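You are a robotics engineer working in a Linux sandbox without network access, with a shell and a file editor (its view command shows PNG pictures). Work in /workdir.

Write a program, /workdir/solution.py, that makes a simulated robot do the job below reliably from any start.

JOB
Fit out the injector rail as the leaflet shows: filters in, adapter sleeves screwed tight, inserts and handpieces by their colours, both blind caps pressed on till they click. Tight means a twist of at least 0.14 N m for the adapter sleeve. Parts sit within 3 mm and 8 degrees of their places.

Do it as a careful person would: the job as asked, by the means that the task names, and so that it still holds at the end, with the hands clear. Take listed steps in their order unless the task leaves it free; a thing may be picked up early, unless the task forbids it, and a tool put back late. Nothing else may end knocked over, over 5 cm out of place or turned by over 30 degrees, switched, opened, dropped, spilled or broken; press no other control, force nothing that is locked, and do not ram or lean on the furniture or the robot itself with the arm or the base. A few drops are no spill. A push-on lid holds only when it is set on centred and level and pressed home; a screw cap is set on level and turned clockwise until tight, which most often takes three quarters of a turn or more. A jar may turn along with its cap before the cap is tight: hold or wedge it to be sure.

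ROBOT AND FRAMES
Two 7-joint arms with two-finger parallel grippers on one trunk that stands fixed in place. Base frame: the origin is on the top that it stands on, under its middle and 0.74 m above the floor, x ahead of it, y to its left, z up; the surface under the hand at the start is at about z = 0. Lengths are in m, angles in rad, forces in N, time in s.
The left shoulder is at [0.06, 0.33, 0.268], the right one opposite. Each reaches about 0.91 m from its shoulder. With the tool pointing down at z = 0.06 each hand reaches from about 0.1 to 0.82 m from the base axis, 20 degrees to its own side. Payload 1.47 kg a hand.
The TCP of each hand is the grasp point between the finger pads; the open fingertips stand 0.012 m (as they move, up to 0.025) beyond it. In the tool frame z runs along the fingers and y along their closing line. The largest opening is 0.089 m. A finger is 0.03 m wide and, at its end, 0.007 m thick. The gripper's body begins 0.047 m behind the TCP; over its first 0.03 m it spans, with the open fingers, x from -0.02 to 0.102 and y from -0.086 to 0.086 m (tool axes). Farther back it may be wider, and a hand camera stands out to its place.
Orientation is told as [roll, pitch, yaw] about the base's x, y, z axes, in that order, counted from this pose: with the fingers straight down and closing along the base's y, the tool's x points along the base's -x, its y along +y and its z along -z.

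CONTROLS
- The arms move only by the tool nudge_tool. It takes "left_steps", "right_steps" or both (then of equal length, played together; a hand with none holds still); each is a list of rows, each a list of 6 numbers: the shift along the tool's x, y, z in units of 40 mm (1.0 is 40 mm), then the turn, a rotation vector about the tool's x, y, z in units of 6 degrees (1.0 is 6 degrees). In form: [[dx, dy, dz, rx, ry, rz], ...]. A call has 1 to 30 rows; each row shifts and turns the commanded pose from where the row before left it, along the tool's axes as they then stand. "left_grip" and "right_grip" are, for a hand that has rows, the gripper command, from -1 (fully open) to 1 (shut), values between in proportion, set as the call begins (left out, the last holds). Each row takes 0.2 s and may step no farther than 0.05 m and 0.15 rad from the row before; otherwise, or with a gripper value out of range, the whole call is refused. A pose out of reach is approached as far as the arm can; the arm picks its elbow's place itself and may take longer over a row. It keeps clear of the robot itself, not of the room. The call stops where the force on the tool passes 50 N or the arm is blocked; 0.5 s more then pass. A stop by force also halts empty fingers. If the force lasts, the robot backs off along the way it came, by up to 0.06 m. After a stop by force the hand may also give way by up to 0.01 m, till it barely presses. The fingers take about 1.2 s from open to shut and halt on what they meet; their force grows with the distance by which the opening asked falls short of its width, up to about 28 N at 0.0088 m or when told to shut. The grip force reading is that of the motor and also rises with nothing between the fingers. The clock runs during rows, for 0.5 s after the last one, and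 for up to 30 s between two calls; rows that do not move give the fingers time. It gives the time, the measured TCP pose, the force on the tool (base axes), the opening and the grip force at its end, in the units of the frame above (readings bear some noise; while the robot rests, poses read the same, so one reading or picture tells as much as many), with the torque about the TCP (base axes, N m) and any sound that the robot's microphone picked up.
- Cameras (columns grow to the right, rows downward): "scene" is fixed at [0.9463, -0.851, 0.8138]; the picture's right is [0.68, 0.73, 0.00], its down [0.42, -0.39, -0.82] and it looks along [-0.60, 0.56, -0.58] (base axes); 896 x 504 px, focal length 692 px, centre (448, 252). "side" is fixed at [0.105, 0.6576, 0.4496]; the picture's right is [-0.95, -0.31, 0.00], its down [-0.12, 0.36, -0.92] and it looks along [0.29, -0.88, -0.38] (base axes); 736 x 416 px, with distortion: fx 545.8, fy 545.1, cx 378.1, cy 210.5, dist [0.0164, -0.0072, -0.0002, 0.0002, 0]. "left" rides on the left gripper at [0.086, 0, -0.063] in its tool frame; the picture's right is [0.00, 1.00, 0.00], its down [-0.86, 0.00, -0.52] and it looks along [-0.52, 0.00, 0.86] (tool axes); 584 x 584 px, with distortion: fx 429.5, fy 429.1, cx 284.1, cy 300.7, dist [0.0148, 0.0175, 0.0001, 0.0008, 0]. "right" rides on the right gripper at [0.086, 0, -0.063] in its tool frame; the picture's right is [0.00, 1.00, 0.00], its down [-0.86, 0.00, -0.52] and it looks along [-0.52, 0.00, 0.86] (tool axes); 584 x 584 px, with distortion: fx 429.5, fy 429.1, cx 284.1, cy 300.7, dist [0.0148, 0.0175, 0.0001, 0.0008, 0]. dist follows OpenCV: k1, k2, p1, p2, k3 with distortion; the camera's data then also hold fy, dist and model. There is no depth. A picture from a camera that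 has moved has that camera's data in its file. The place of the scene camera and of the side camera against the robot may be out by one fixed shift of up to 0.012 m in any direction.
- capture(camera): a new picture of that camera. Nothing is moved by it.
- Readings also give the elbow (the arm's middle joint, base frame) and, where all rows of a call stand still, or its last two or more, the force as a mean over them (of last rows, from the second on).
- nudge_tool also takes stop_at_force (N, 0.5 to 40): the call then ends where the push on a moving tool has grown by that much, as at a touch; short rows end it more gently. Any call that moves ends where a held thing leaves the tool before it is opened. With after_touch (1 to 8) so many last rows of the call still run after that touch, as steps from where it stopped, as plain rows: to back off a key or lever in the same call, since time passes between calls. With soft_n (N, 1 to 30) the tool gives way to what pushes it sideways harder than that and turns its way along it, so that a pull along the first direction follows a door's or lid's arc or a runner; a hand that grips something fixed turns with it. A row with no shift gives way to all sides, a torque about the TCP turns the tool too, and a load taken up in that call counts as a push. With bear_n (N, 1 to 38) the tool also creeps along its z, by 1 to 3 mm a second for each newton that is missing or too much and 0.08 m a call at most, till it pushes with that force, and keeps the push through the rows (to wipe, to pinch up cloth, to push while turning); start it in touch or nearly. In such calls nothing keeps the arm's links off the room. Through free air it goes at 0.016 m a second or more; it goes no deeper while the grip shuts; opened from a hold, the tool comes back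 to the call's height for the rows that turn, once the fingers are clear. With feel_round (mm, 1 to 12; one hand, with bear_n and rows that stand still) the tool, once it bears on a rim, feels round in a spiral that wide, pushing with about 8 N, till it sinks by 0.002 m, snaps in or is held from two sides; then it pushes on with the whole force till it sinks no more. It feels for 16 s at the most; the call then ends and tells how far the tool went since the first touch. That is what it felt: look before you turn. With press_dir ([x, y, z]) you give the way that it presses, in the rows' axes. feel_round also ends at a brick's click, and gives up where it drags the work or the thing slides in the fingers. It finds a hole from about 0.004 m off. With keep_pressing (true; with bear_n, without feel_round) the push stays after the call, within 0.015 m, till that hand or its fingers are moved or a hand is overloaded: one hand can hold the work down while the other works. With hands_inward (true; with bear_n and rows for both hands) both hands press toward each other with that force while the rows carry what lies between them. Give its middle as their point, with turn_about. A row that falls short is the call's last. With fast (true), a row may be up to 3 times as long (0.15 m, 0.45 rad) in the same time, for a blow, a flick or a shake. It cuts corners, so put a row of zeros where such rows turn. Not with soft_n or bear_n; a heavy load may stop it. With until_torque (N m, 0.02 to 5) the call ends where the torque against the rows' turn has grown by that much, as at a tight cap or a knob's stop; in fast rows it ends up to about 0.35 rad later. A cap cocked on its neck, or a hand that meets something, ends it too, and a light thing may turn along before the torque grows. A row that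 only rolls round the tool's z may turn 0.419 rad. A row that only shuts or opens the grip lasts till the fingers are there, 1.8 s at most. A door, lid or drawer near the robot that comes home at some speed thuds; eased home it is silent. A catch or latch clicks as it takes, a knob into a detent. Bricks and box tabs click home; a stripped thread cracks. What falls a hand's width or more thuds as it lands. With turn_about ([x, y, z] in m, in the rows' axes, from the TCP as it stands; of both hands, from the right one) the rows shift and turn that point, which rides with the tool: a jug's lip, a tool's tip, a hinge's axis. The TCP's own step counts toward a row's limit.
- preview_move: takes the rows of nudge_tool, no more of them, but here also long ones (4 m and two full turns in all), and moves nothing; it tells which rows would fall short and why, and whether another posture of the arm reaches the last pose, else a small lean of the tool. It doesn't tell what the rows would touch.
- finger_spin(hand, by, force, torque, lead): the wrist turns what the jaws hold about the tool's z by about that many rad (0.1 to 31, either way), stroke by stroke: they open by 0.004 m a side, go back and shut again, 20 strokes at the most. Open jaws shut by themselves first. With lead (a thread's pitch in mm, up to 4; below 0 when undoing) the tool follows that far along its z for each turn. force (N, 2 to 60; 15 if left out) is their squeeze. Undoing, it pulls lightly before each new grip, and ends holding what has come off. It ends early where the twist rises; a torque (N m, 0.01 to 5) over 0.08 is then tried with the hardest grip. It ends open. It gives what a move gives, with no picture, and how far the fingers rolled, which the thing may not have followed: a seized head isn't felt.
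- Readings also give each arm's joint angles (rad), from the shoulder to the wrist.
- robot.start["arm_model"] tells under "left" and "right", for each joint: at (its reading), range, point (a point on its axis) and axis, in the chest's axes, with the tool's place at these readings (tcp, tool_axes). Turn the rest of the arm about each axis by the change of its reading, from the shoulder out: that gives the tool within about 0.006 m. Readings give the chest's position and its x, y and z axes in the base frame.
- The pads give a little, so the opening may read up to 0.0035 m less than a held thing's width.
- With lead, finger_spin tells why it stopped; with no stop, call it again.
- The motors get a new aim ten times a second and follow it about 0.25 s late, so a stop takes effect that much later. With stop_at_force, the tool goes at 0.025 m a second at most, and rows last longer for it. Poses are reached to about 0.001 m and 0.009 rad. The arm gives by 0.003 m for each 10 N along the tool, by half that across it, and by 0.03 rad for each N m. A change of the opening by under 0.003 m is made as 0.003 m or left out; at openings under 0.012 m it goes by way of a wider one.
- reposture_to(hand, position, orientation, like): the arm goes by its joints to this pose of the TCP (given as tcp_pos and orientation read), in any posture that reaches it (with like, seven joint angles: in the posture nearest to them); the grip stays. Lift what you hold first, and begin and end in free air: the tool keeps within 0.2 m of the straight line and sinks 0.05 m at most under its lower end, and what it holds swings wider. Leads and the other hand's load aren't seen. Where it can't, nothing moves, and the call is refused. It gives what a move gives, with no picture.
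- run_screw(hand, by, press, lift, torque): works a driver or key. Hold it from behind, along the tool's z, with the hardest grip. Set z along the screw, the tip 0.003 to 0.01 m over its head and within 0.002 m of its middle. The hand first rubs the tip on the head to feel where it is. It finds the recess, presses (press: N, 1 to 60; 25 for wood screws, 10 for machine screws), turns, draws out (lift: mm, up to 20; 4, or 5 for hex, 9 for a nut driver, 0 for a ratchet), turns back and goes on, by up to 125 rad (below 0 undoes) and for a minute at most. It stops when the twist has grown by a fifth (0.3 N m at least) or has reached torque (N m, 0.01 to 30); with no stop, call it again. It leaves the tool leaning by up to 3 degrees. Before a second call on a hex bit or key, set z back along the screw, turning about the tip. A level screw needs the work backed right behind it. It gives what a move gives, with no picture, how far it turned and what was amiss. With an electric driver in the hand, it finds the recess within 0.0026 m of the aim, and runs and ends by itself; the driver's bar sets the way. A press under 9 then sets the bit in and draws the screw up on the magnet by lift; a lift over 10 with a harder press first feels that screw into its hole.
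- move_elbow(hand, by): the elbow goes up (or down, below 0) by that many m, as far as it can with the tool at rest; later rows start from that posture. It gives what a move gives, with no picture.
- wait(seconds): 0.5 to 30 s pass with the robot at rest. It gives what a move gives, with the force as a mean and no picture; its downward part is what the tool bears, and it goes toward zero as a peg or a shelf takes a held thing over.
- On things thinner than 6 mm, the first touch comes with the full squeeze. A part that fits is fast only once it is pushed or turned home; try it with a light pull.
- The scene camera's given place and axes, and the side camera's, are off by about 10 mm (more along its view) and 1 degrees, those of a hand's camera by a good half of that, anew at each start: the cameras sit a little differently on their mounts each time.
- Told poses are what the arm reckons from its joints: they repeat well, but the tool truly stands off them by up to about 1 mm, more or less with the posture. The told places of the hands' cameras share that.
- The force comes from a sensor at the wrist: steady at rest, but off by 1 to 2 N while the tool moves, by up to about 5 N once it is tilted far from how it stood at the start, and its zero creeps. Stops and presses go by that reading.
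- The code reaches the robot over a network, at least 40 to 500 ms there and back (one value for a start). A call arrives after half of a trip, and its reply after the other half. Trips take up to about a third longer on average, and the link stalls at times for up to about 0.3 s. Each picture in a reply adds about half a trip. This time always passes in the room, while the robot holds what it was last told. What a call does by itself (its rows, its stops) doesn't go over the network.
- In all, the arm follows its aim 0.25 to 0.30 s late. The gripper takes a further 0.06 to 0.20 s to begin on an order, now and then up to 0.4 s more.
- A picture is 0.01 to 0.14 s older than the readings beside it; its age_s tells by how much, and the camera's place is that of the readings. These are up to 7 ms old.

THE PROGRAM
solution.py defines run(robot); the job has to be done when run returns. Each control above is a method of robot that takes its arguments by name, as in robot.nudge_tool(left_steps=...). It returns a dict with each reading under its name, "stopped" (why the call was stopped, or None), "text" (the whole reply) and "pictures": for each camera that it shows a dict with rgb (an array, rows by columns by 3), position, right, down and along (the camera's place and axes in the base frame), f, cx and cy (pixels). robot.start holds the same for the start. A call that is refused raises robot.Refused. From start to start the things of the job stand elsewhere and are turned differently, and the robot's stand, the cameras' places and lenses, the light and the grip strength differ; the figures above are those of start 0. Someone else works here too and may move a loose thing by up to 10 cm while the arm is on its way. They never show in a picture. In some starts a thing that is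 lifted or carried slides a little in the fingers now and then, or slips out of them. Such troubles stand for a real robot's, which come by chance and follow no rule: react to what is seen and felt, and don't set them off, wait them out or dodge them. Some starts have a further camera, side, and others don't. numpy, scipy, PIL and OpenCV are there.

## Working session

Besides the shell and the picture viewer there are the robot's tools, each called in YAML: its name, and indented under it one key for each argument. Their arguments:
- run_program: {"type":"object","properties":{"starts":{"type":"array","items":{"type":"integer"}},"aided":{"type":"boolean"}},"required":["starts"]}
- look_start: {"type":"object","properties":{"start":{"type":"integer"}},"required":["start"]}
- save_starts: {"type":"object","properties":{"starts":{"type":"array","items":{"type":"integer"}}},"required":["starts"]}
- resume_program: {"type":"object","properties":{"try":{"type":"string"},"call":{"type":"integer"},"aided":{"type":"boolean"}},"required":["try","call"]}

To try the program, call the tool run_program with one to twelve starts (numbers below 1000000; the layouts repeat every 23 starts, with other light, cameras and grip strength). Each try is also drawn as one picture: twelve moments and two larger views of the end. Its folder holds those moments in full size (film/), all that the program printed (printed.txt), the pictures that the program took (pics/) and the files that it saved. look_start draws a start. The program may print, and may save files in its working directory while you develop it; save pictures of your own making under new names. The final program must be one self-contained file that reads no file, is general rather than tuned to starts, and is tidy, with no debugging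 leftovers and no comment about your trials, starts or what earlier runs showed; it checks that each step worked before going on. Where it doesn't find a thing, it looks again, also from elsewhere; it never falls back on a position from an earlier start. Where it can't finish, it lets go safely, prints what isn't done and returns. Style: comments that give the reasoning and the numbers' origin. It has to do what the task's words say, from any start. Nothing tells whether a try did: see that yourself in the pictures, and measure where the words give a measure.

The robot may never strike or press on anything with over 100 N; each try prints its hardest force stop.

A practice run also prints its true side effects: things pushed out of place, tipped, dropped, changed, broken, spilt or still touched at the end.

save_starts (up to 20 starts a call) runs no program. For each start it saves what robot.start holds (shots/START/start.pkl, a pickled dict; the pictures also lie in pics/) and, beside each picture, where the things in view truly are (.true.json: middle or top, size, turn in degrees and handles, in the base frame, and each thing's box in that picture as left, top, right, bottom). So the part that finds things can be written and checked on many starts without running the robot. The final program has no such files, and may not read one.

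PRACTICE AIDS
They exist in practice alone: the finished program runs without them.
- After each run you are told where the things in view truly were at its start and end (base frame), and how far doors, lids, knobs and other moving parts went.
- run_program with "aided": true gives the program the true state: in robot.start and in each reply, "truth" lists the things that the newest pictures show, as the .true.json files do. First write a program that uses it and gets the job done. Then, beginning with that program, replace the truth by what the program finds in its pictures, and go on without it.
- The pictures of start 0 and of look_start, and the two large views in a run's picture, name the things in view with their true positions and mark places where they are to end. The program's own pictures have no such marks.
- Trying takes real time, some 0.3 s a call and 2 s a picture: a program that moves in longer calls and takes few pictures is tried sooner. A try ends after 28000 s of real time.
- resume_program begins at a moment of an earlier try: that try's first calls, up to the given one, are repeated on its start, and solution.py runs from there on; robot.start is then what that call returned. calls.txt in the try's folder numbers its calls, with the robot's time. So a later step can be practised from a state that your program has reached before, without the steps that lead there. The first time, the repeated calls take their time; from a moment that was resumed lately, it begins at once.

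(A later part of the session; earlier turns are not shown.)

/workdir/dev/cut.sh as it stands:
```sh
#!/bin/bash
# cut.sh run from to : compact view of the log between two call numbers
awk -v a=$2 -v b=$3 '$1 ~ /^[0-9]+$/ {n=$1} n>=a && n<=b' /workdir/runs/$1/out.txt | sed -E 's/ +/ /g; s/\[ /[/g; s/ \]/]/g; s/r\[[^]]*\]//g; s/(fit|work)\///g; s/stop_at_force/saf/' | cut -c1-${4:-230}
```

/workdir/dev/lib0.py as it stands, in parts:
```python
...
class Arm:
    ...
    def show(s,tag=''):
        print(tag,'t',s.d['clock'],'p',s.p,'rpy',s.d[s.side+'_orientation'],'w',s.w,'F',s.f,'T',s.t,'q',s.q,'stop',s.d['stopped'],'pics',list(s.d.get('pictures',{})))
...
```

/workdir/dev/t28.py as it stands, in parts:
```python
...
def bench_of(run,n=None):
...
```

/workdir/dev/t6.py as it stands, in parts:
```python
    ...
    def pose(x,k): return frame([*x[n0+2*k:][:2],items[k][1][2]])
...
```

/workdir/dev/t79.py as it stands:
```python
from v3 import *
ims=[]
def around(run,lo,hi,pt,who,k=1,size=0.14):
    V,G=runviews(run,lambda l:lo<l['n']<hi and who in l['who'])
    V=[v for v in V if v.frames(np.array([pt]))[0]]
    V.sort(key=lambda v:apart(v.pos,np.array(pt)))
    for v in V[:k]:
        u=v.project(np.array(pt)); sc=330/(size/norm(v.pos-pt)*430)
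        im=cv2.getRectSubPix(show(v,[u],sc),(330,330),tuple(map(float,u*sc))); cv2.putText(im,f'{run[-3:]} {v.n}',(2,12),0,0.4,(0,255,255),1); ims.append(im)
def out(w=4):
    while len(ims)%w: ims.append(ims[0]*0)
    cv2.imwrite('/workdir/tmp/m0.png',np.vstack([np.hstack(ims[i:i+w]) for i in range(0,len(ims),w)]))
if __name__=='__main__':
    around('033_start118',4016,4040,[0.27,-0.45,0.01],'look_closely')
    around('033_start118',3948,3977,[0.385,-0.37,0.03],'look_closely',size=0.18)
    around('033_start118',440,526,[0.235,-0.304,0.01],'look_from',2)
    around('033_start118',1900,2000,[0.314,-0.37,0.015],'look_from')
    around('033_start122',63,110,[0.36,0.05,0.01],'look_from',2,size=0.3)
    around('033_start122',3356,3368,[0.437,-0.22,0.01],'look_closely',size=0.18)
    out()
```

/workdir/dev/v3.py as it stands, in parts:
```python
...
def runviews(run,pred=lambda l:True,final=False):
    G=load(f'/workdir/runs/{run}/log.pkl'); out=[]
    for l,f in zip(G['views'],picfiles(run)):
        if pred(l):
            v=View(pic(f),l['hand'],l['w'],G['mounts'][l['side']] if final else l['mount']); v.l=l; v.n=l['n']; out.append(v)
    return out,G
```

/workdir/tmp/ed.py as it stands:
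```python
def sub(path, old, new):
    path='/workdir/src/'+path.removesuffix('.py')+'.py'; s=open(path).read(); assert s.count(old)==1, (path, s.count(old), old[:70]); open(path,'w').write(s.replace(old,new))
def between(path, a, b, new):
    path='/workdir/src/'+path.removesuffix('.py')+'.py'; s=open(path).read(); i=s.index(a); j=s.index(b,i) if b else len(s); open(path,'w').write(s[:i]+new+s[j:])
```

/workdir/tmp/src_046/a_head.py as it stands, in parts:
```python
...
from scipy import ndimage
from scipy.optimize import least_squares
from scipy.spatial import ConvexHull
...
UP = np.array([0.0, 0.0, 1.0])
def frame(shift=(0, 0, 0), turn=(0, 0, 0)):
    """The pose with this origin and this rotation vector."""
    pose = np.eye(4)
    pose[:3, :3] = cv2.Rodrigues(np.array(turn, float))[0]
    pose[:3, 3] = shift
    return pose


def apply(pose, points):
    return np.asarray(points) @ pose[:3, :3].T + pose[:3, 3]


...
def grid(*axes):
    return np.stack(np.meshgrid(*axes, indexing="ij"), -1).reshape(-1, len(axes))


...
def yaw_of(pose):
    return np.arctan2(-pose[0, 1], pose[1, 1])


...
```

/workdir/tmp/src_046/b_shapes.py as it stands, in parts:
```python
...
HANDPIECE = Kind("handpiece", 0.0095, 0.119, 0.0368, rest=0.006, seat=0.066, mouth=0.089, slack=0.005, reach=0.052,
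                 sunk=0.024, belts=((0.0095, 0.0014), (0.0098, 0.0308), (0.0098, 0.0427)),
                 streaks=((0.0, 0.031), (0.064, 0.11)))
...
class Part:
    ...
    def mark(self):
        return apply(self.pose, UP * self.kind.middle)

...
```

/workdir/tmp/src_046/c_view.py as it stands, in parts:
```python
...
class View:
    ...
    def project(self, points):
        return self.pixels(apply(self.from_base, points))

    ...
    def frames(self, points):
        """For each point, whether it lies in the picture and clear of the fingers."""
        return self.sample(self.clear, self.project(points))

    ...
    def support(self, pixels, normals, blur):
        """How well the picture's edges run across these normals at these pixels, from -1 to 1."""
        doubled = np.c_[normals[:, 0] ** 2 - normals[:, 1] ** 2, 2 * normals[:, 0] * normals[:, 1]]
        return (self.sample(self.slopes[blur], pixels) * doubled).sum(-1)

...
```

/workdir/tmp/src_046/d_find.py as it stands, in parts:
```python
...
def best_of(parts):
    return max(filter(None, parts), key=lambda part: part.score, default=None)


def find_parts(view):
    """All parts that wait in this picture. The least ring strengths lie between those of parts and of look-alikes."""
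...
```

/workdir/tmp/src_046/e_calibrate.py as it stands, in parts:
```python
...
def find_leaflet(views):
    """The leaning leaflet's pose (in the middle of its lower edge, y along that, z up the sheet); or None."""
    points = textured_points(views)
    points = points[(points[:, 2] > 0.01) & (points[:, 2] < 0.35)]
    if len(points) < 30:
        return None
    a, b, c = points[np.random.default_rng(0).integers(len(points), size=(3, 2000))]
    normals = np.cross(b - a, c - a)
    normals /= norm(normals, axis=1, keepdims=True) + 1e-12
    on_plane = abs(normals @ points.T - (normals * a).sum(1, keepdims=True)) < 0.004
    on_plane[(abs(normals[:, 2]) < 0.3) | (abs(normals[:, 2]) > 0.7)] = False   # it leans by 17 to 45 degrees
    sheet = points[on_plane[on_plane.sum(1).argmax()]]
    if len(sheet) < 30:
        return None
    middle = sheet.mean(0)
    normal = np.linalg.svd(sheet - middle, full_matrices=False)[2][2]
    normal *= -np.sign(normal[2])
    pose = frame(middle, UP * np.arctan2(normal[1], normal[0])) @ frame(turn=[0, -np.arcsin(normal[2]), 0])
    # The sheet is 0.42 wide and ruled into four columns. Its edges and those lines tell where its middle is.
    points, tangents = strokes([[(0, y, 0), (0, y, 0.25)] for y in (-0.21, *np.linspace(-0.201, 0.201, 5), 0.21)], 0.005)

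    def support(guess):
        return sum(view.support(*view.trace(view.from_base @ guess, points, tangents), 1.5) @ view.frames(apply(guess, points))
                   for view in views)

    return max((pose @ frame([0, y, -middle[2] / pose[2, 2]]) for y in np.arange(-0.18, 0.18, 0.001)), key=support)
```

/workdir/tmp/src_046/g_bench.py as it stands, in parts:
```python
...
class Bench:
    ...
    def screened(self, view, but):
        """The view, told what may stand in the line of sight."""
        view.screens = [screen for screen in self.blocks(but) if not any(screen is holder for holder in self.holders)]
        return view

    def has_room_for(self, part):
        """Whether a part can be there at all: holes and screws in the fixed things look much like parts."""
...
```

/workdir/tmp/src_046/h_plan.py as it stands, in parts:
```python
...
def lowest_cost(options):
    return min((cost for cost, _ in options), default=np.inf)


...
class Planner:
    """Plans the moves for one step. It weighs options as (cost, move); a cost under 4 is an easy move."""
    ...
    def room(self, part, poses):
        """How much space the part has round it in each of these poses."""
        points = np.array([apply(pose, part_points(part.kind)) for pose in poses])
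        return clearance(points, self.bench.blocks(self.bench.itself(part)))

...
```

run_program:
  starts: [141,142,143,144,145,146]

```text
start 141: the program ran to its end; ended at 1698 s after 677 calls; force stops 0; side effects: none; picture: runs/046_start141/film.png
truly, at the start (base frame, m): ceramic filter middle [0.395, 0.201, 0.016], turned -90.0 degrees; red insert middle [0.299, -0.383, 0.013], turned -89.0 degrees; red-banded handpiece middle [0.382, -0.389, 0.063], turned -180.0 degrees; ceramic filter middle [0.395, 0.157, 0.016], turned -90.0 degrees; blue insert middle [0.233, -0.336, 0.013], turned -114.0 degrees; blue-banded handpiece middle [0.382, -0.493, 0.066], turned -180.0 degrees; ceramic filter middle [0.395, 0.113, 0.016], turned -90.0 degrees; green insert middle [0.2, -0.396, 0.013], turned -80.0 degrees; green-banded handpiece middle [0.385, -0.337, 0.066], turned -180.0 degrees; ceramic filter middle [0.395, 0.069, 0.016], turned -90.0 degrees; yellow insert middle [0.24, -0.485, 0.013], turned -51.0 degrees; yellow-banded handpiece middle [0.382, -0.441, 0.06], turned -180.0 degrees; adapter sleeve middle [0.185, 0.144, 0.022], turned -96.0 degrees; adapter sleeve middle [0.247, 0.107, 0.022], turned -82.0 degrees; adapter sleeve middle [0.355, -0.011, 0.022], turned -78.0 degrees; adapter sleeve middle [0.313, 0.213, 0.022], turned -73.0 degrees
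truly, at the end (base frame, m): ceramic filter middle [0.265, -0.23, 0.046], turned -90.0 degrees; red insert middle [0.265, -0.05, 0.076], turned -129.0 degrees; red-banded handpiece middle [0.261, -0.05, 0.122], turned -179.0 degrees; ceramic filter middle [0.265, -0.17, 0.046], turned -91.0 degrees; blue insert middle [0.266, -0.11, 0.076], turned -73.0 degrees; blue-banded handpiece middle [0.262, -0.11, 0.125], turned -176.0 degrees; ceramic filter middle [0.266, -0.109, 0.046], turned -90.0 degrees; green insert middle [0.265, -0.17, 0.076], turned -55.0 degrees; green-banded handpiece middle [0.264, -0.17, 0.125], turned 180.0 degrees; ceramic filter middle [0.265, -0.049, 0.046], turned -90.0 degrees; yellow insert middle [0.265, -0.23, 0.076], turned -54.0 degrees; yellow-banded handpiece middle [0.261, -0.23, 0.119], turned 180.0 degrees; adapter sleeve middle [0.265, -0.23, 0.056], turned -54.0 degrees; adapter sleeve middle [0.265, -0.11, 0.056], turned -102.0 degrees; adapter sleeve middle [0.265, -0.05, 0.056], turned -75.0 degrees; adapter sleeve middle [0.265, -0.17, 0.056], turned -74.0 degrees
DROP green insert call 372
green insert: it slipped out of the fingers
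green insert: things have been moved
DROP red handpiece call 485
red handpiece: it slipped out of the fingers
red handpiece: it slipped out of the fingers
DROP blue handpiece call 592
blue handpiece: it slipped out of the fingers

start 142: the program ran to its end; ended at 2032 s after 801 calls; force stops 0; side effects: none; picture: runs/046_start142/film.png
truly, at the start (base frame, m): ceramic filter middle [0.395, 0.201, 0.016], turned -90.0 degrees; red insert middle [0.186, -0.361, 0.013], turned -86.0 degrees; red-banded handpiece middle [0.382, -0.389, 0.063], turned -180.0 degrees; ceramic filter middle [0.395, 0.157, 0.016], turned -90.0 degrees; blue insert middle [0.304, -0.317, 0.013], turned -119.0 degrees; blue-banded handpiece middle [0.382, -0.493, 0.066], turned 180.0 degrees; ceramic filter middle [0.395, 0.113, 0.016], turned -90.0 degrees; green insert middle [0.252, -0.395, 0.013], turned -116.0 degrees; green-banded handpiece middle [0.385, -0.337, 0.066], turned -180.0 degrees; ceramic filter middle [0.395, 0.069, 0.016], turned -90.0 degrees; yellow insert middle [0.286, -0.5, 0.013], turned -60.0 degrees; yellow-banded handpiece middle [0.382, -0.441, 0.06], turned -180.0 degrees; adapter sleeve middle [0.165, 0.039, 0.022], turned -81.0 degrees; adapter sleeve middle [0.223, 0.105, 0.022], turned -65.0 degrees; adapter sleeve middle [0.317, 0.115, 0.022], turned -62.0 degrees; adapter sleeve middle [0.312, 0.057, 0.022], turned -64.0 degrees
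truly, at the end (base frame, m): ceramic filter middle [0.265, -0.229, 0.046], turned -90.0 degrees; red insert middle [0.265, -0.05, 0.076], turned -86.0 degrees; red-banded handpiece middle [0.261, -0.049, 0.122], turned 178.0 degrees; ceramic filter middle [0.265, -0.169, 0.046], turned -90.0 degrees; blue insert middle [0.265, -0.111, 0.076], turned 77.0 degrees; blue-banded handpiece middle [0.262, -0.111, 0.125], turned 180.0 degrees; ceramic filter middle [0.265, -0.11, 0.046], turned -90.0 degrees; green insert middle [0.265, -0.17, 0.076], turned -118.0 degrees; green-banded handpiece middle [0.265, -0.17, 0.125], turned 180.0 degrees; ceramic filter middle [0.265, -0.049, 0.046], turned -90.0 degrees; yellow insert middle [0.265, -0.23, 0.076], turned -56.0 degrees; yellow-banded handpiece middle [0.261, -0.231, 0.119], turned 179.0 degrees; adapter sleeve middle [0.265, -0.11, 0.056], turned -74.0 degrees; adapter sleeve middle [0.265, -0.23, 0.056], turned -86.0 degrees; adapter sleeve middle [0.265, -0.17, 0.056], turned -58.0 degrees; adapter sleeve middle [0.265, -0.05, 0.056], turned -57.0 degrees
DROP blue insert call 341
blue insert: it slipped out of the fingers
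blue insert: the fingers did not close on it
blue insert: things have been moved
DROP yellow insert call 458
yellow insert: it slipped out of the fingers
yellow insert: it is not where it was
DROP red handpiece call 589
red handpiece: it slipped out of the fingers
DROP yellow handpiece call 715
yellow handpiece: it slipped out of the fingers

start 143: the program ran to its end; ended at 2564 s after 909 calls; force stops 0; side effects: none; picture: runs/046_start143/film.png
truly, at the start (base frame, m): ceramic filter middle [0.395, 0.201, 0.016], turned -90.0 degrees; red insert middle [0.195, -0.329, 0.013], turned -99.0 degrees; red-banded handpiece middle [0.382, -0.389, 0.063], turned -180.0 degrees; ceramic filter middle [0.395, 0.157, 0.016], turned -90.0 degrees; blue insert middle [0.258, -0.364, 0.013], turned -99.0 degrees; blue-banded handpiece middle [0.382, -0.493, 0.066], turned -180.0 degrees; ceramic filter middle [0.395, 0.113, 0.016], turned -90.0 degrees; green insert middle [0.302, -0.465, 0.013], turned -121.0 degrees; green-banded handpiece middle [0.385, -0.337, 0.066], turned -180.0 degrees; ceramic filter middle [0.395, 0.069, 0.016], turned -90.0 degrees; yellow insert middle [0.135, -0.402, 0.013], turned -129.0 degrees; yellow-banded handpiece middle [0.382, -0.441, 0.06], turned -180.0 degrees; adapter sleeve middle [0.239, 0.079, 0.022], turned -80.0 degrees; adapter sleeve middle [0.145, 0.05, 0.022], turned -106.0 degrees; adapter sleeve middle [0.324, 0.07, 0.022], turned -101.0 degrees; adapter sleeve middle [0.325, 0.141, 0.022], turned -102.0 degrees
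truly, at the end (base frame, m): ceramic filter middle [0.265, -0.23, 0.046], turned -89.0 degrees; red insert middle [0.265, -0.05, 0.076], turned -103.0 degrees; red-banded handpiece middle [0.262, -0.05, 0.122], turned -178.0 degrees; ceramic filter middle [0.265, -0.17, 0.046], turned -90.0 degrees; blue insert middle [0.266, -0.11, 0.076], turned -55.0 degrees; blue-banded handpiece middle [0.433, -0.322, 0.012], turned -4.0 degrees; ceramic filter middle [0.265, -0.049, 0.046], turned -90.0 degrees; green insert middle [0.265, -0.169, 0.076], turned -122.0 degrees; green-banded handpiece middle [0.264, -0.17, 0.125], turned 167.0 degrees; ceramic filter middle [0.264, -0.109, 0.046], turned -90.0 degrees; yellow insert middle [0.265, -0.23, 0.076], turned -104.0 degrees; yellow-banded handpiece middle [0.262, -0.231, 0.119], turned 179.0 degrees; adapter sleeve middle [0.265, -0.11, 0.056], turned -77.0 degrees; adapter sleeve middle [0.265, -0.23, 0.056], turned -104.0 degrees; adapter sleeve middle [0.265, -0.05, 0.056], turned -103.0 degrees; adapter sleeve middle [0.265, -0.17, 0.056], turned -98.0 degrees
cap: it is not where it was
DROP yellow insert call 429
yellow insert: it slipped out of the fingers
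yellow insert: it slipped out of the fingers
DROP red handpiece call 543
red handpiece: it slipped out of the fingers
DROP blue handpiece call 595
blue handpiece: it slipped out of the fingers
DROP green handpiece call 650
green handpiece: it slipped out of the fingers
DROP yellow handpiece call 706
yellow handpiece: it slipped out of the fingers
yellow handpiece: things have been moved
Not done: the blue handpiece on port 3

start 144: the program ran to its end; ended at 2100 s after 774 calls; force stops 0; side effects: none; picture: runs/046_start144/film.png
truly, at the start (base frame, m): ceramic filter middle [0.395, 0.201, 0.016], turned -90.0 degrees; red insert middle [0.22, -0.338, 0.013], turned -82.0 degrees; red-banded handpiece middle [0.382, -0.389, 0.063], turned -180.0 degrees; ceramic filter middle [0.395, 0.157, 0.016], turned -90.0 degrees; blue insert middle [0.221, -0.398, 0.013], turned -95.0 degrees; blue-banded handpiece middle [0.382, -0.493, 0.066], turned 180.0 degrees; ceramic filter middle [0.395, 0.113, 0.016], turned -90.0 degrees; green insert middle [0.309, -0.359, 0.013], turned -96.0 degrees; green-banded handpiece middle [0.385, -0.337, 0.066], turned -180.0 degrees; ceramic filter middle [0.395, 0.069, 0.016], turned -90.0 degrees; yellow insert middle [0.312, -0.491, 0.013], turned -93.0 degrees; yellow-banded handpiece middle [0.382, -0.441, 0.06], turned -180.0 degrees; adapter sleeve middle [0.142, 0.062, 0.022], turned -98.0 degrees; adapter sleeve middle [0.209, 0.057, 0.022], turned -105.0 degrees; adapter sleeve middle [0.379, -0.002, 0.022], turned -89.0 degrees; adapter sleeve middle [0.296, 0.131, 0.022], turned -111.0 degrees
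truly, at the end (base frame, m): red insert middle [0.265, -0.05, 0.076], turned -85.0 degrees; red-banded handpiece middle [0.262, -0.05, 0.122], turned -178.0 degrees; blue insert middle [0.265, -0.11, 0.076], turned -82.0 degrees; blue-banded handpiece middle [0.262, -0.11, 0.125], turned 180.0 degrees; green insert middle [0.265, -0.17, 0.076], turned -95.0 degrees; green-banded handpiece middle [0.265, -0.171, 0.125], turned -33.0 degrees; yellow insert middle [0.265, -0.23, 0.076], turned -115.0 degrees; yellow-banded handpiece middle [0.382, -0.33, 0.031], turned -169.0 degrees; adapter sleeve middle [0.265, -0.23, 0.056], turned -98.0 degrees; adapter sleeve middle [0.265, -0.17, 0.056], turned -125.0 degrees; adapter sleeve middle [0.265, -0.05, 0.056], turned -89.0 degrees; adapter sleeve middle [0.265, -0.11, 0.056], turned -112.0 degrees; blind cap middle [0.265, 0.01, 0.044], turned -30.0 degrees; blind cap middle [0.265, -0.29, 0.044], turned 176.0 degrees; molar tooth middle [0.287, 0.496, 0.031], turned -90.0 degrees; premolar tooth middle [0.353, 0.496, 0.032], turned -90.0 degrees
cap: it is not where it was
DROP blue insert call 385
blue insert: it slipped out of the fingers
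green insert: it slipped out of the fingers
DROP red handpiece call 537
red handpiece: it slipped out of the fingers
green handpiece: it slipped out of the fingers
DROP yellow handpiece call 693
yellow handpiece: it slipped out of the fingers
Not done: the yellow handpiece on port 5

start 145: the program ran to its end; ended at 1724 s after 663 calls; force stops 0; side effects: none; picture: runs/046_start145/film.png
truly, at the start (base frame, m): ceramic filter middle [0.395, 0.201, 0.016], turned -90.0 degrees; red insert middle [0.307, -0.4, 0.013], turned -111.0 degrees; red-banded handpiece middle [0.382, -0.389, 0.063], turned -180.0 degrees; ceramic filter middle [0.395, 0.156, 0.016], turned -79.0 degrees; blue insert middle [0.183, -0.381, 0.013], turned -99.0 degrees; blue-banded handpiece middle [0.382, -0.493, 0.066], turned 180.0 degrees; ceramic filter middle [0.395, 0.113, 0.016], turned -90.0 degrees; green insert middle [0.317, -0.46, 0.013], turned -111.0 degrees; green-banded handpiece middle [0.385, -0.337, 0.066], turned -180.0 degrees; ceramic filter middle [0.395, 0.069, 0.016], turned -90.0 degrees; yellow insert middle [0.16, -0.466, 0.013], turned -109.0 degrees; yellow-banded handpiece middle [0.382, -0.441, 0.06], turned -180.0 degrees; adapter sleeve middle [0.153, 0.021, 0.022], turned -85.0 degrees; adapter sleeve middle [0.207, 0.143, 0.022], turned -116.0 degrees; adapter sleeve middle [0.251, 0.058, 0.022], turned -71.0 degrees; adapter sleeve middle [0.326, 0.075, 0.022], turned -82.0 degrees
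truly, at the end (base frame, m): red insert middle [0.264, -0.05, 0.076], turned -151.0 degrees; red-banded handpiece middle [0.493, -0.286, 0.009], turned 61.0 degrees; blue insert middle [0.265, -0.111, 0.076], turned -117.0 degrees; blue-banded handpiece middle [0.262, -0.111, 0.125], turned 178.0 degrees; green insert middle [0.265, -0.17, 0.076], turned -169.0 degrees; green-banded handpiece middle [0.264, -0.171, 0.125], turned 35.0 degrees; yellow insert middle [0.265, -0.23, 0.076], turned -110.0 degrees; yellow-banded handpiece middle [0.263, -0.23, 0.119], turned 179.0 degrees; adapter sleeve middle [0.265, -0.11, 0.056], turned -85.0 degrees; adapter sleeve middle [0.265, -0.17, 0.056], turned -94.0 degrees; adapter sleeve middle [0.265, -0.23, 0.056], turned -71.0 degrees; adapter sleeve middle [0.265, -0.05, 0.056], turned -81.0 degrees; blind cap middle [0.265, 0.01, 0.044], turned -92.0 degrees; blind cap middle [0.265, -0.29, 0.045], turned -81.0 degrees; molar tooth middle [0.287, 0.496, 0.031], turned -90.0 degrees; incisor tooth middle [0.287, 0.552, 0.034], turned -90.0 degrees
sleeve: it is not where it was
cap: the left arm did not get through: stopped in row 1 (left hand): the held thing left the tool; the commanded pose is now the measured one
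DROP red handpiece call 452
red handpiece: it slipped out of the fingers
DROP green handpiece call 531
green handpiece: it slipped out of the fingers
Not done: the red handpiece on port 2

start 146: the program ran to its end; ended at 2017 s after 825 calls; force stops 0; side effects: none; picture: runs/046_start146/film.png
truly, at the start (base frame, m): ceramic filter middle [0.395, 0.201, 0.016], turned -90.0 degrees; red insert middle [0.187, -0.379, 0.013], turned -59.0 degrees; red-banded handpiece middle [0.382, -0.389, 0.063], turned -180.0 degrees; ceramic filter middle [0.395, 0.157, 0.016], turned -90.0 degrees; blue insert middle [0.26, -0.395, 0.013], turned -71.0 degrees; blue-banded handpiece middle [0.382, -0.493, 0.066], turned 180.0 degrees; ceramic filter middle [0.395, 0.113, 0.016], turned -90.0 degrees; green insert middle [0.312, -0.473, 0.013], turned -75.0 degrees; green-banded handpiece middle [0.385, -0.337, 0.066], turned -180.0 degrees; ceramic filter middle [0.395, 0.069, 0.016], turned -90.0 degrees; yellow insert middle [0.146, -0.484, 0.013], turned -128.0 degrees; yellow-banded handpiece middle [0.382, -0.441, 0.06], turned -180.0 degrees; adapter sleeve middle [0.353, -0.019, 0.022], turned -59.0 degrees; adapter sleeve middle [0.142, 0.114, 0.022], turned -67.0 degrees; adapter sleeve middle [0.237, 0.159, 0.022], turned -92.0 degrees; adapter sleeve middle [0.3, 0.209, 0.022], turned -60.0 degrees
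truly, at the end (base frame, m): ceramic filter middle [0.266, -0.23, 0.046], turned -90.0 degrees; red insert middle [0.265, -0.05, 0.076], turned -59.0 degrees; red-banded handpiece middle [0.262, -0.049, 0.122], turned 179.0 degrees; ceramic filter middle [0.265, -0.17, 0.046], turned -90.0 degrees; blue insert middle [0.265, -0.11, 0.076], turned -164.0 degrees; blue-banded handpiece middle [0.261, -0.11, 0.125], turned 180.0 degrees; ceramic filter middle [0.265, -0.109, 0.046], turned -88.0 degrees; green insert middle [0.265, -0.17, 0.076], turned 85.0 degrees; green-banded handpiece middle [0.265, -0.171, 0.125], turned -87.0 degrees; ceramic filter middle [0.264, -0.05, 0.046], turned -86.0 degrees; yellow insert middle [0.266, -0.23, 0.076], turned -127.0 degrees; yellow-banded handpiece middle [0.262, -0.23, 0.119], turned -180.0 degrees; adapter sleeve middle [0.265, -0.05, 0.056], turned -59.0 degrees; adapter sleeve middle [0.265, -0.23, 0.056], turned -27.0 degrees; adapter sleeve middle [0.265, -0.17, 0.056], turned -104.0 degrees; adapter sleeve middle [0.265, -0.11, 0.056], turned -80.0 degrees
DROP blue insert call 348
blue insert: it slipped out of the fingers
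green insert: it slipped out of the fingers
DROP red handpiece call 546
red handpiece: it slipped out of the fingers
red handpiece: the fingers met something on the way down
red handpiece: the fingers met something on the way down
red handpiece: it slipped out of the fingers
red handpiece: it slipped out of the fingers
DROP green handpiece call 720
green handpiece: it slipped out of the fingers
```

```bash
cd /workdir; for a in "143 595 640" "144 693 740" "145 452 500"; do set -- $a; echo == $1; dev/cut.sh 046_start$1 $2 $3 150 | grep "note + (<\|next_move" | head -5; done; cd dev; cat > t92.py <<'E'
from t79 import *
around('046_start143',595,640,[0.433,-0.322,0.012],'look_from',2,size=0.2)
around('046_start144',693,740,[0.382,-0.33,0.031],'look_from',2,size=0.2)
around('046_start145',452,500,[0.493,-0.286,0.009],'look_from',2,size=0.2)
out(3)
E
python3 t92.py
```

```text
== 143
 next_move ( () right) -> None 0.0s
 next_move ( (<green handpiece [0.3855 -0.3374 0.006] 0.67 h0 t90>) right) -> Move(right <green handpiece [0.3855 -0.3374 0.006] 0.67 h0 t90> y-180p0r
== 144
 note + (<yellow handpiece [0.3784 -0.346 0.036] 0.75 ~h77 t-1>) - () 1.7s
 next_move ( (<yellow handpiece [0.3784 -0.346 0.036] 0.75 ~h77 t-1>) right) -> None 0.9s
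 next_move ( (<yellow handpiece [0.3784 -0.346 0.036] 0.75 ~h77 t-1>) right) -> None 0.8s
 next_move ( (<yellow handpiece [0.3784 -0.346 0.036] 0.75 ~h77 t-1>) right) -> None 0.8s
== 145
 note + (<red handpiece [0.4721 -0.2785 0.0095] 0.81 ~h-28 t0>) - () 2.1s
 next_move ( (<red handpiece [0.4721 -0.2785 0.0095] 0.81 ~h-28 t0>) right) -> None 1.0s
 next_move ( (<red handpiece [0.4721 -0.2785 0.0095] 0.81 ~h-28 t0>) right) -> None 1.1s
 next_move ( (<blue handpiece [0.3838 -0.4934 0.006] 0.85 h0 t90>) right) -> Move(right <blue handpiece [0.3838 -0.4934 0.006] 0.85 h0 t90> y150p0r0 -
```

View /workdir/tmp/m0.png

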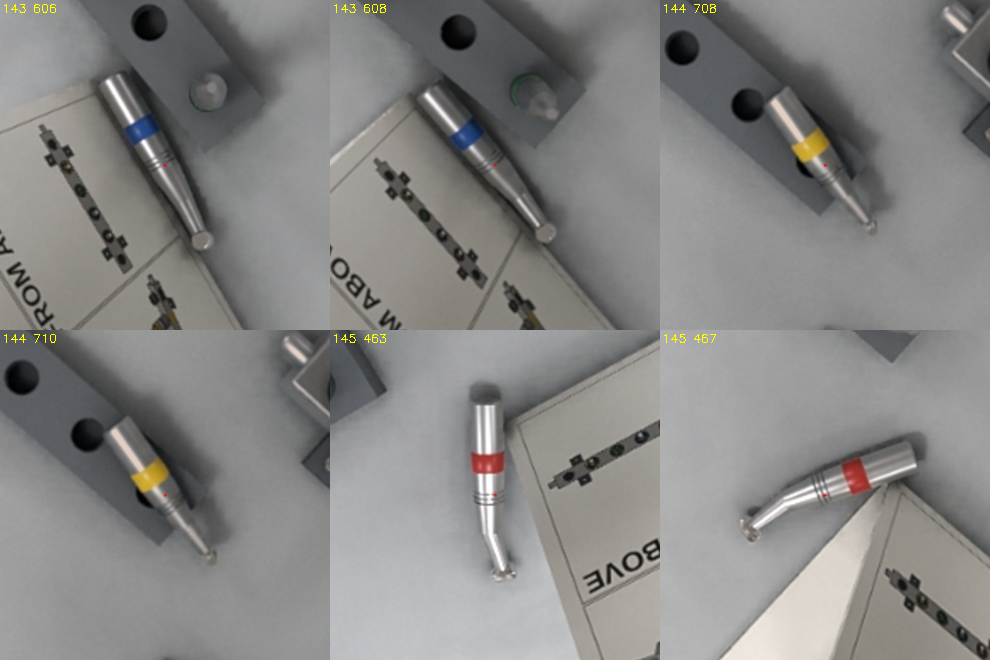

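```bash
cd /workdir/dev && cat > t93.py <<'E'
from t28 import *
cases=(('046_start143',15,'blue',2,(595,640)),('046_start143',17,'blue',2,(595,640)),('046_start144',17,'yellow',4,(693,740)),('046_start145',14,'red',1,(452,500)),('046_start145',17,'red',1,(452,500)),('037_start132',14,'red',1,(468,480)))
for run,n,col,port,(lo,hi) in cases:
    J,B=bench_of(run,n); B.loose=[p for p in B.loose if p.colour!=col]
    try: V,G=runviews(run,lambda l:lo<l['n']<hi and 'look_from' in l['who'])
    except Exception as e: print(run,e); continue
    ps=[p for v in V[:5] for p in find_parts(B.screened(v,B.loose)) if p.colour==col and p.kind is HANDPIECE]
    print(run,n,[(p.mark.round(4).tolist(),round(p.score,2),bool(B.has_room_for(p))) for p in ps])
    if not ps: continue
    p=best_of(ps); B.loose.append(p); P=Planner(J.arms,B,port); P.busy=J.arms[1]
    print('   in leaflet',apply(B.boards[0][0],p.mark)+[0.049,0,0.025],'room',P.room(p,[p.pose]+[frame(apply(frame(turn=UP*(p.heading+t)),[0,-0.02,0]))@p.pose for t in (0,np.pi)]),[round(lowest_cost(f(p)),1) for f in (P.turning,P.shifting,P.raking)])
E
python3 t93.py; ls ../runs/037_start132 ../runs/037_start132/pics | head -12
```

```text
046_start143 15 [([0.4341, -0.348, 0.0095], 0.82, False), ([0.4295, -0.3476, 0.0095], 0.65, False), ([0.4301, -0.3456, 0.0095], 0.7, False)]
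   in leaflet [ 0.0011 -0.1703  0.0119] room [0. 0. 0.] [inf, inf, inf]
../runs/037_start132:
calls.txt
film
film.png
log.pkl
out.txt
pics
printed.txt
solution.py

../runs/037_start132/pics:
000_left.jsonTraceback (most recent call last):
  File "/workdir/dev/t93.py", line 4, in <module>
    J,B=bench_of(run,n); B.loose=[p for p in B.loose if p.colour!=col]
        ~~~~~~~~^^^^^^^
  File "/workdir/dev/t28.py", line 6, in bench_of
    J=Job(R); B=J.bench; S=G['snaps'][max(G['snaps']) if n is None else n]; B.rail=G['rail']
                           ~~~~~~~~~~^^^^^^^^^^^^^^^^^^^^^^^^^^^^^^^^^^^^^
KeyError: 17
```

```bash
cd /workdir/dev && sed -i "s/J,B=bench_of(run,n);/J,B=bench_of(run,None if n==17 else n);/" t93.py && python3 t93.py; cat > t94.py <<'E'
from t28 import *
ims=[]
for run,ns,pt in (('046_start143',(604,606,608),[0.433,-0.34,0.012]),('046_start145',(463,465,467),[0.48,-0.27,0.009])):
    J,B=bench_of(run,10); P=inv(B.boards[0][0])@frame([-0.049,0,-0.025])
    V,G=runviews(run,lambda l:ns[0]-3<=l['n']<=ns[-1]+6); V=[v for v in V if v.frames(np.array([pt]))[0]][:3]
    for v in V:
        e=apply(P,np.vstack([grid([0],[-0.21,-0.1005],np.arange(0,0.2,0.005)),grid([0],np.arange(-0.21,0,0.005),[0])]))
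        u=v.project(np.array(pt)); sc=330/(0.17/norm(v.pos-pt)*430)
        ims.append(cv2.getRectSubPix(show(v,v.project(e),sc),(330,330),tuple(map(float,u*sc))))
cv2.imwrite('/workdir/tmp/m0.png',np.vstack([np.hstack(ims[:3]),np.hstack(ims[3:6])]))
E
python3 t94.py
```

```text
046_start143 15 [([0.4341, -0.348, 0.0095], 0.82, False), ([0.4295, -0.3476, 0.0095], 0.65, False), ([0.4301, -0.3456, 0.0095], 0.7, False)]
   in leaflet [ 0.0011 -0.1703  0.0119] room [0. 0. 0.] [inf, inf, inf]
046_start143 17 [([0.4341, -0.348, 0.0095], 0.82, False), ([0.4295, -0.3476, 0.0095], 0.65, False), ([0.4301, -0.3456, 0.0095], 0.7, False)]
   in leaflet [ 0.0011 -0.1703  0.0119] room [0. 0. 0.] [inf, inf, inf]
046_start144 17 [([0.3943, -0.3483, 0.0095], 0.52, False), ([0.3773, -0.3417, 0.0095], 0.51, False), ([0.3784, -0.346, 0.036], 0.75, True), ([0.3773, -0.3465, 0.0383], 0.72, True)]
   in leaflet [-0.0905 -0.2995 -0.0113] room [0. 0. 0.] [inf, inf, inf]
046_start145 14 [([0.4741, -0.2798, 0.0058], 0.68, True), ([0.4721, -0.2785, 0.0095], 0.81, True), ([0.4723, -0.2785, 0.0095], 0.8, True), ([0.4721, -0.2799, 0.0095], 0.85, True)]
   in leaflet [ 0.0104 -0.2281  0.017 ] room [0.     0.0169 0.    ] [inf, inf, inf]
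046_start145 17 [([0.4741, -0.2798, 0.0058], 0.68, True), ([0.4721, -0.2785, 0.0095], 0.81, True), ([0.4723, -0.2785, 0.0095], 0.8, True), ([0.4721, -0.2799, 0.0095], 0.85, True)]
   in leaflet [ 0.0104 -0.2281  0.017 ] room [0.     0.0169 0.    ] [inf, inf, np.float64(13.2)]
037_start132 14 [([0.4822, -0.3669, 0.0095], 0.58, True), ([0.486, -0.3667, 0.0095], 0.75, True), ([0.4874, -0.3671, 0.0095], 0.73, False)]
   in leaflet [-0.0075 -0.2421 -0.1184] room [0.     0.     0.0118] [inf, inf, np.float64(11.7)]
```

View /workdir/tmp/m0.png

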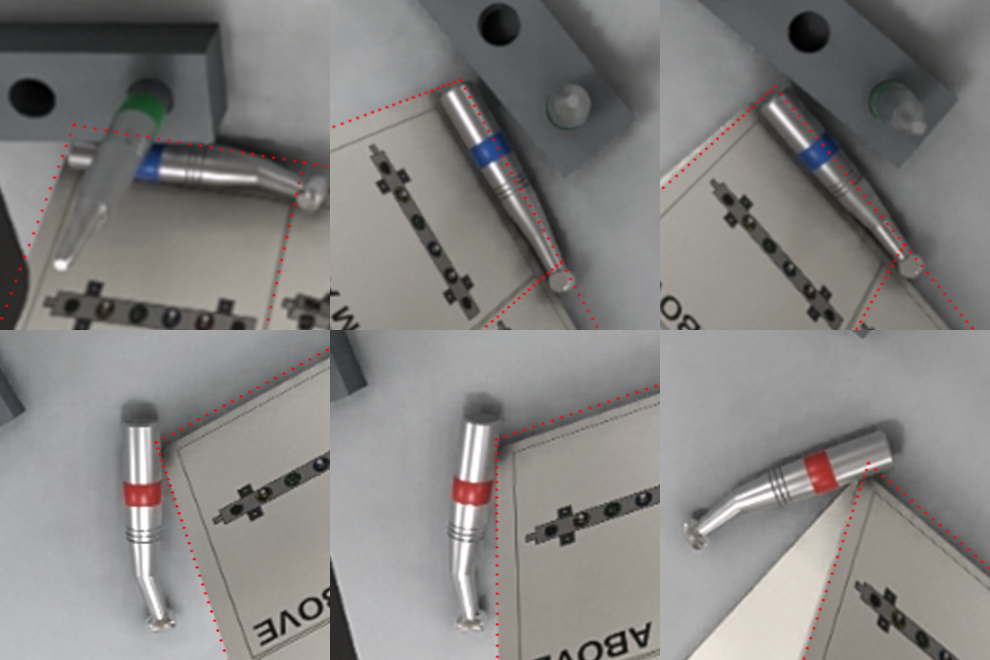

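```bash
cd /workdir/tmp && python3 - <<'E'
from ed import *
sub('e_calibrate','''    return max((pose @ frame([0, y, -middle[2] / pose[2, 2]]) for y in np.arange(-0.18, 0.18, 0.001)), key=support)
''','''    pose = max((pose @ frame([0, y, -middle[2] / pose[2, 2]]) for y in np.arange(-0.18, 0.18, 0.001)), key=support)

    # They also correct the plane, which the print leaves uncertain by about 0.003 and 0.02 rad.
    def moved(x):
        return pose @ frame([*0.003 * x[:2], 0], 0.02 * x[2:])

    return moved(fmin(lambda x: -support(moved(x)), np.zeros(5), xtol=0.05, initial_simplex=np.eye(6, 5), disp=False))
''')
sub('a_head','from scipy.optimize import least_squares','from scipy.optimize import fmin, least_squares')
E
cd ../dev; cat > t95.py <<'E'
from t28 import *
TR={'037_start132':(0.589,-0.15),'037_start134':(0.566,-0.091)}
for run in [f'046_start{s}' for s in range(141,147)]+['037_start132','037_start134','037_start206','031_start160','031_start183']:
    V,G=runviews(run,lambda l:'survey_parts' in l['who']); t0=time.time(); P=find_leaflet(V); t0=time.time()-t0
    J,B=bench_of(run,3); O=inv(B.boards[0][0])
    c=apply(inv(O),apply(P,grid([0],[-0.21,0.21],[0,0.3])))[:,0]+0.049
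    print(run,P[:3,3].round(4),'lean',np.degrees(np.arccos(P[2,2])).round(1),'roll',np.degrees(P[2,1]).round(2),'corners behind old',(c*1e3).round(1),f'{t0:.1f}s', apply(inv(frame(P[:3,3],UP*yaw_of(P))),[*TR[run],0]) if run in TR else '')
E
python3 t95.py; sed -i "s|P=inv(B.boards\[0\]\[0\])@frame(\[-0.049,0,-0.025\])|P=find_leaflet(runviews(run,lambda l:'survey_parts' in l['who'])[0])|" t94.py; python3 t94.py
```

```text
046_start141 [ 0.4669 -0.2162 -0.0006] lean 30.2 roll 0.19 corners behind old [1.4 1.5 1.1 1.1] 0.9s 
046_start142 [ 0.4422 -0.0307  0.0001] lean 30.6 roll 0.19 corners behind old [ 0.5  2.1 -0.9  0.7] 0.8s 
046_start143 [ 0.4634 -0.1809 -0.0026] lean 31.1 roll 0.29 corners behind old [11.5  6.  -1.7 -7.2] 0.8s 
046_start144 [ 0.4511 -0.0435  0.0002] lean 30.2 roll 0.39 corners behind old [ 2.   0.9 -2.9 -4. ] 0.7s 
046_start145 [ 0.4599 -0.0513 -0.0001] lean 29.8 roll 0.37 corners behind old [ 1.9  0.4 -1.5 -3.1] 0.8s 
046_start146 [ 0.4762 -0.1667 -0.0002] lean 30.8 roll 0.21 corners behind old [ 0.8  0.7 -0.1 -0.2] 0.8s 
037_start132 [ 0.4883 -0.1501 -0.0004] lean 30.8 roll 0.2 corners behind old [1.3 2.  0.2 0.9] 0.7s [ 0.1007 -0.0006  0.0004]
037_start134 [ 0.4681 -0.0782  0.0002] lean 30.1 roll 0.22 corners behind old [ 0.9  2.6 -1.5  0.2] 0.8s [ 0.0988 -0.0003 -0.0002]
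037_start206 [ 0.3981 -0.0029  0.0002] lean 30.5 roll -0.08 corners behind old [ 0.4  1.6 -1.1  0.2] 0.6s 
031_start160 [ 0.3961 -0.0026 -0.0001] lean 30.2 roll -0.12 corners behind old [0.  1.  0.2 1.1] 0.6s 
031_start183 [ 0.3994 -0.0046 -0.003 ] lean 27.9 roll 0.32 corners behind old [  6.4  -9.1   5.2 -10.2] 0.7s 
```

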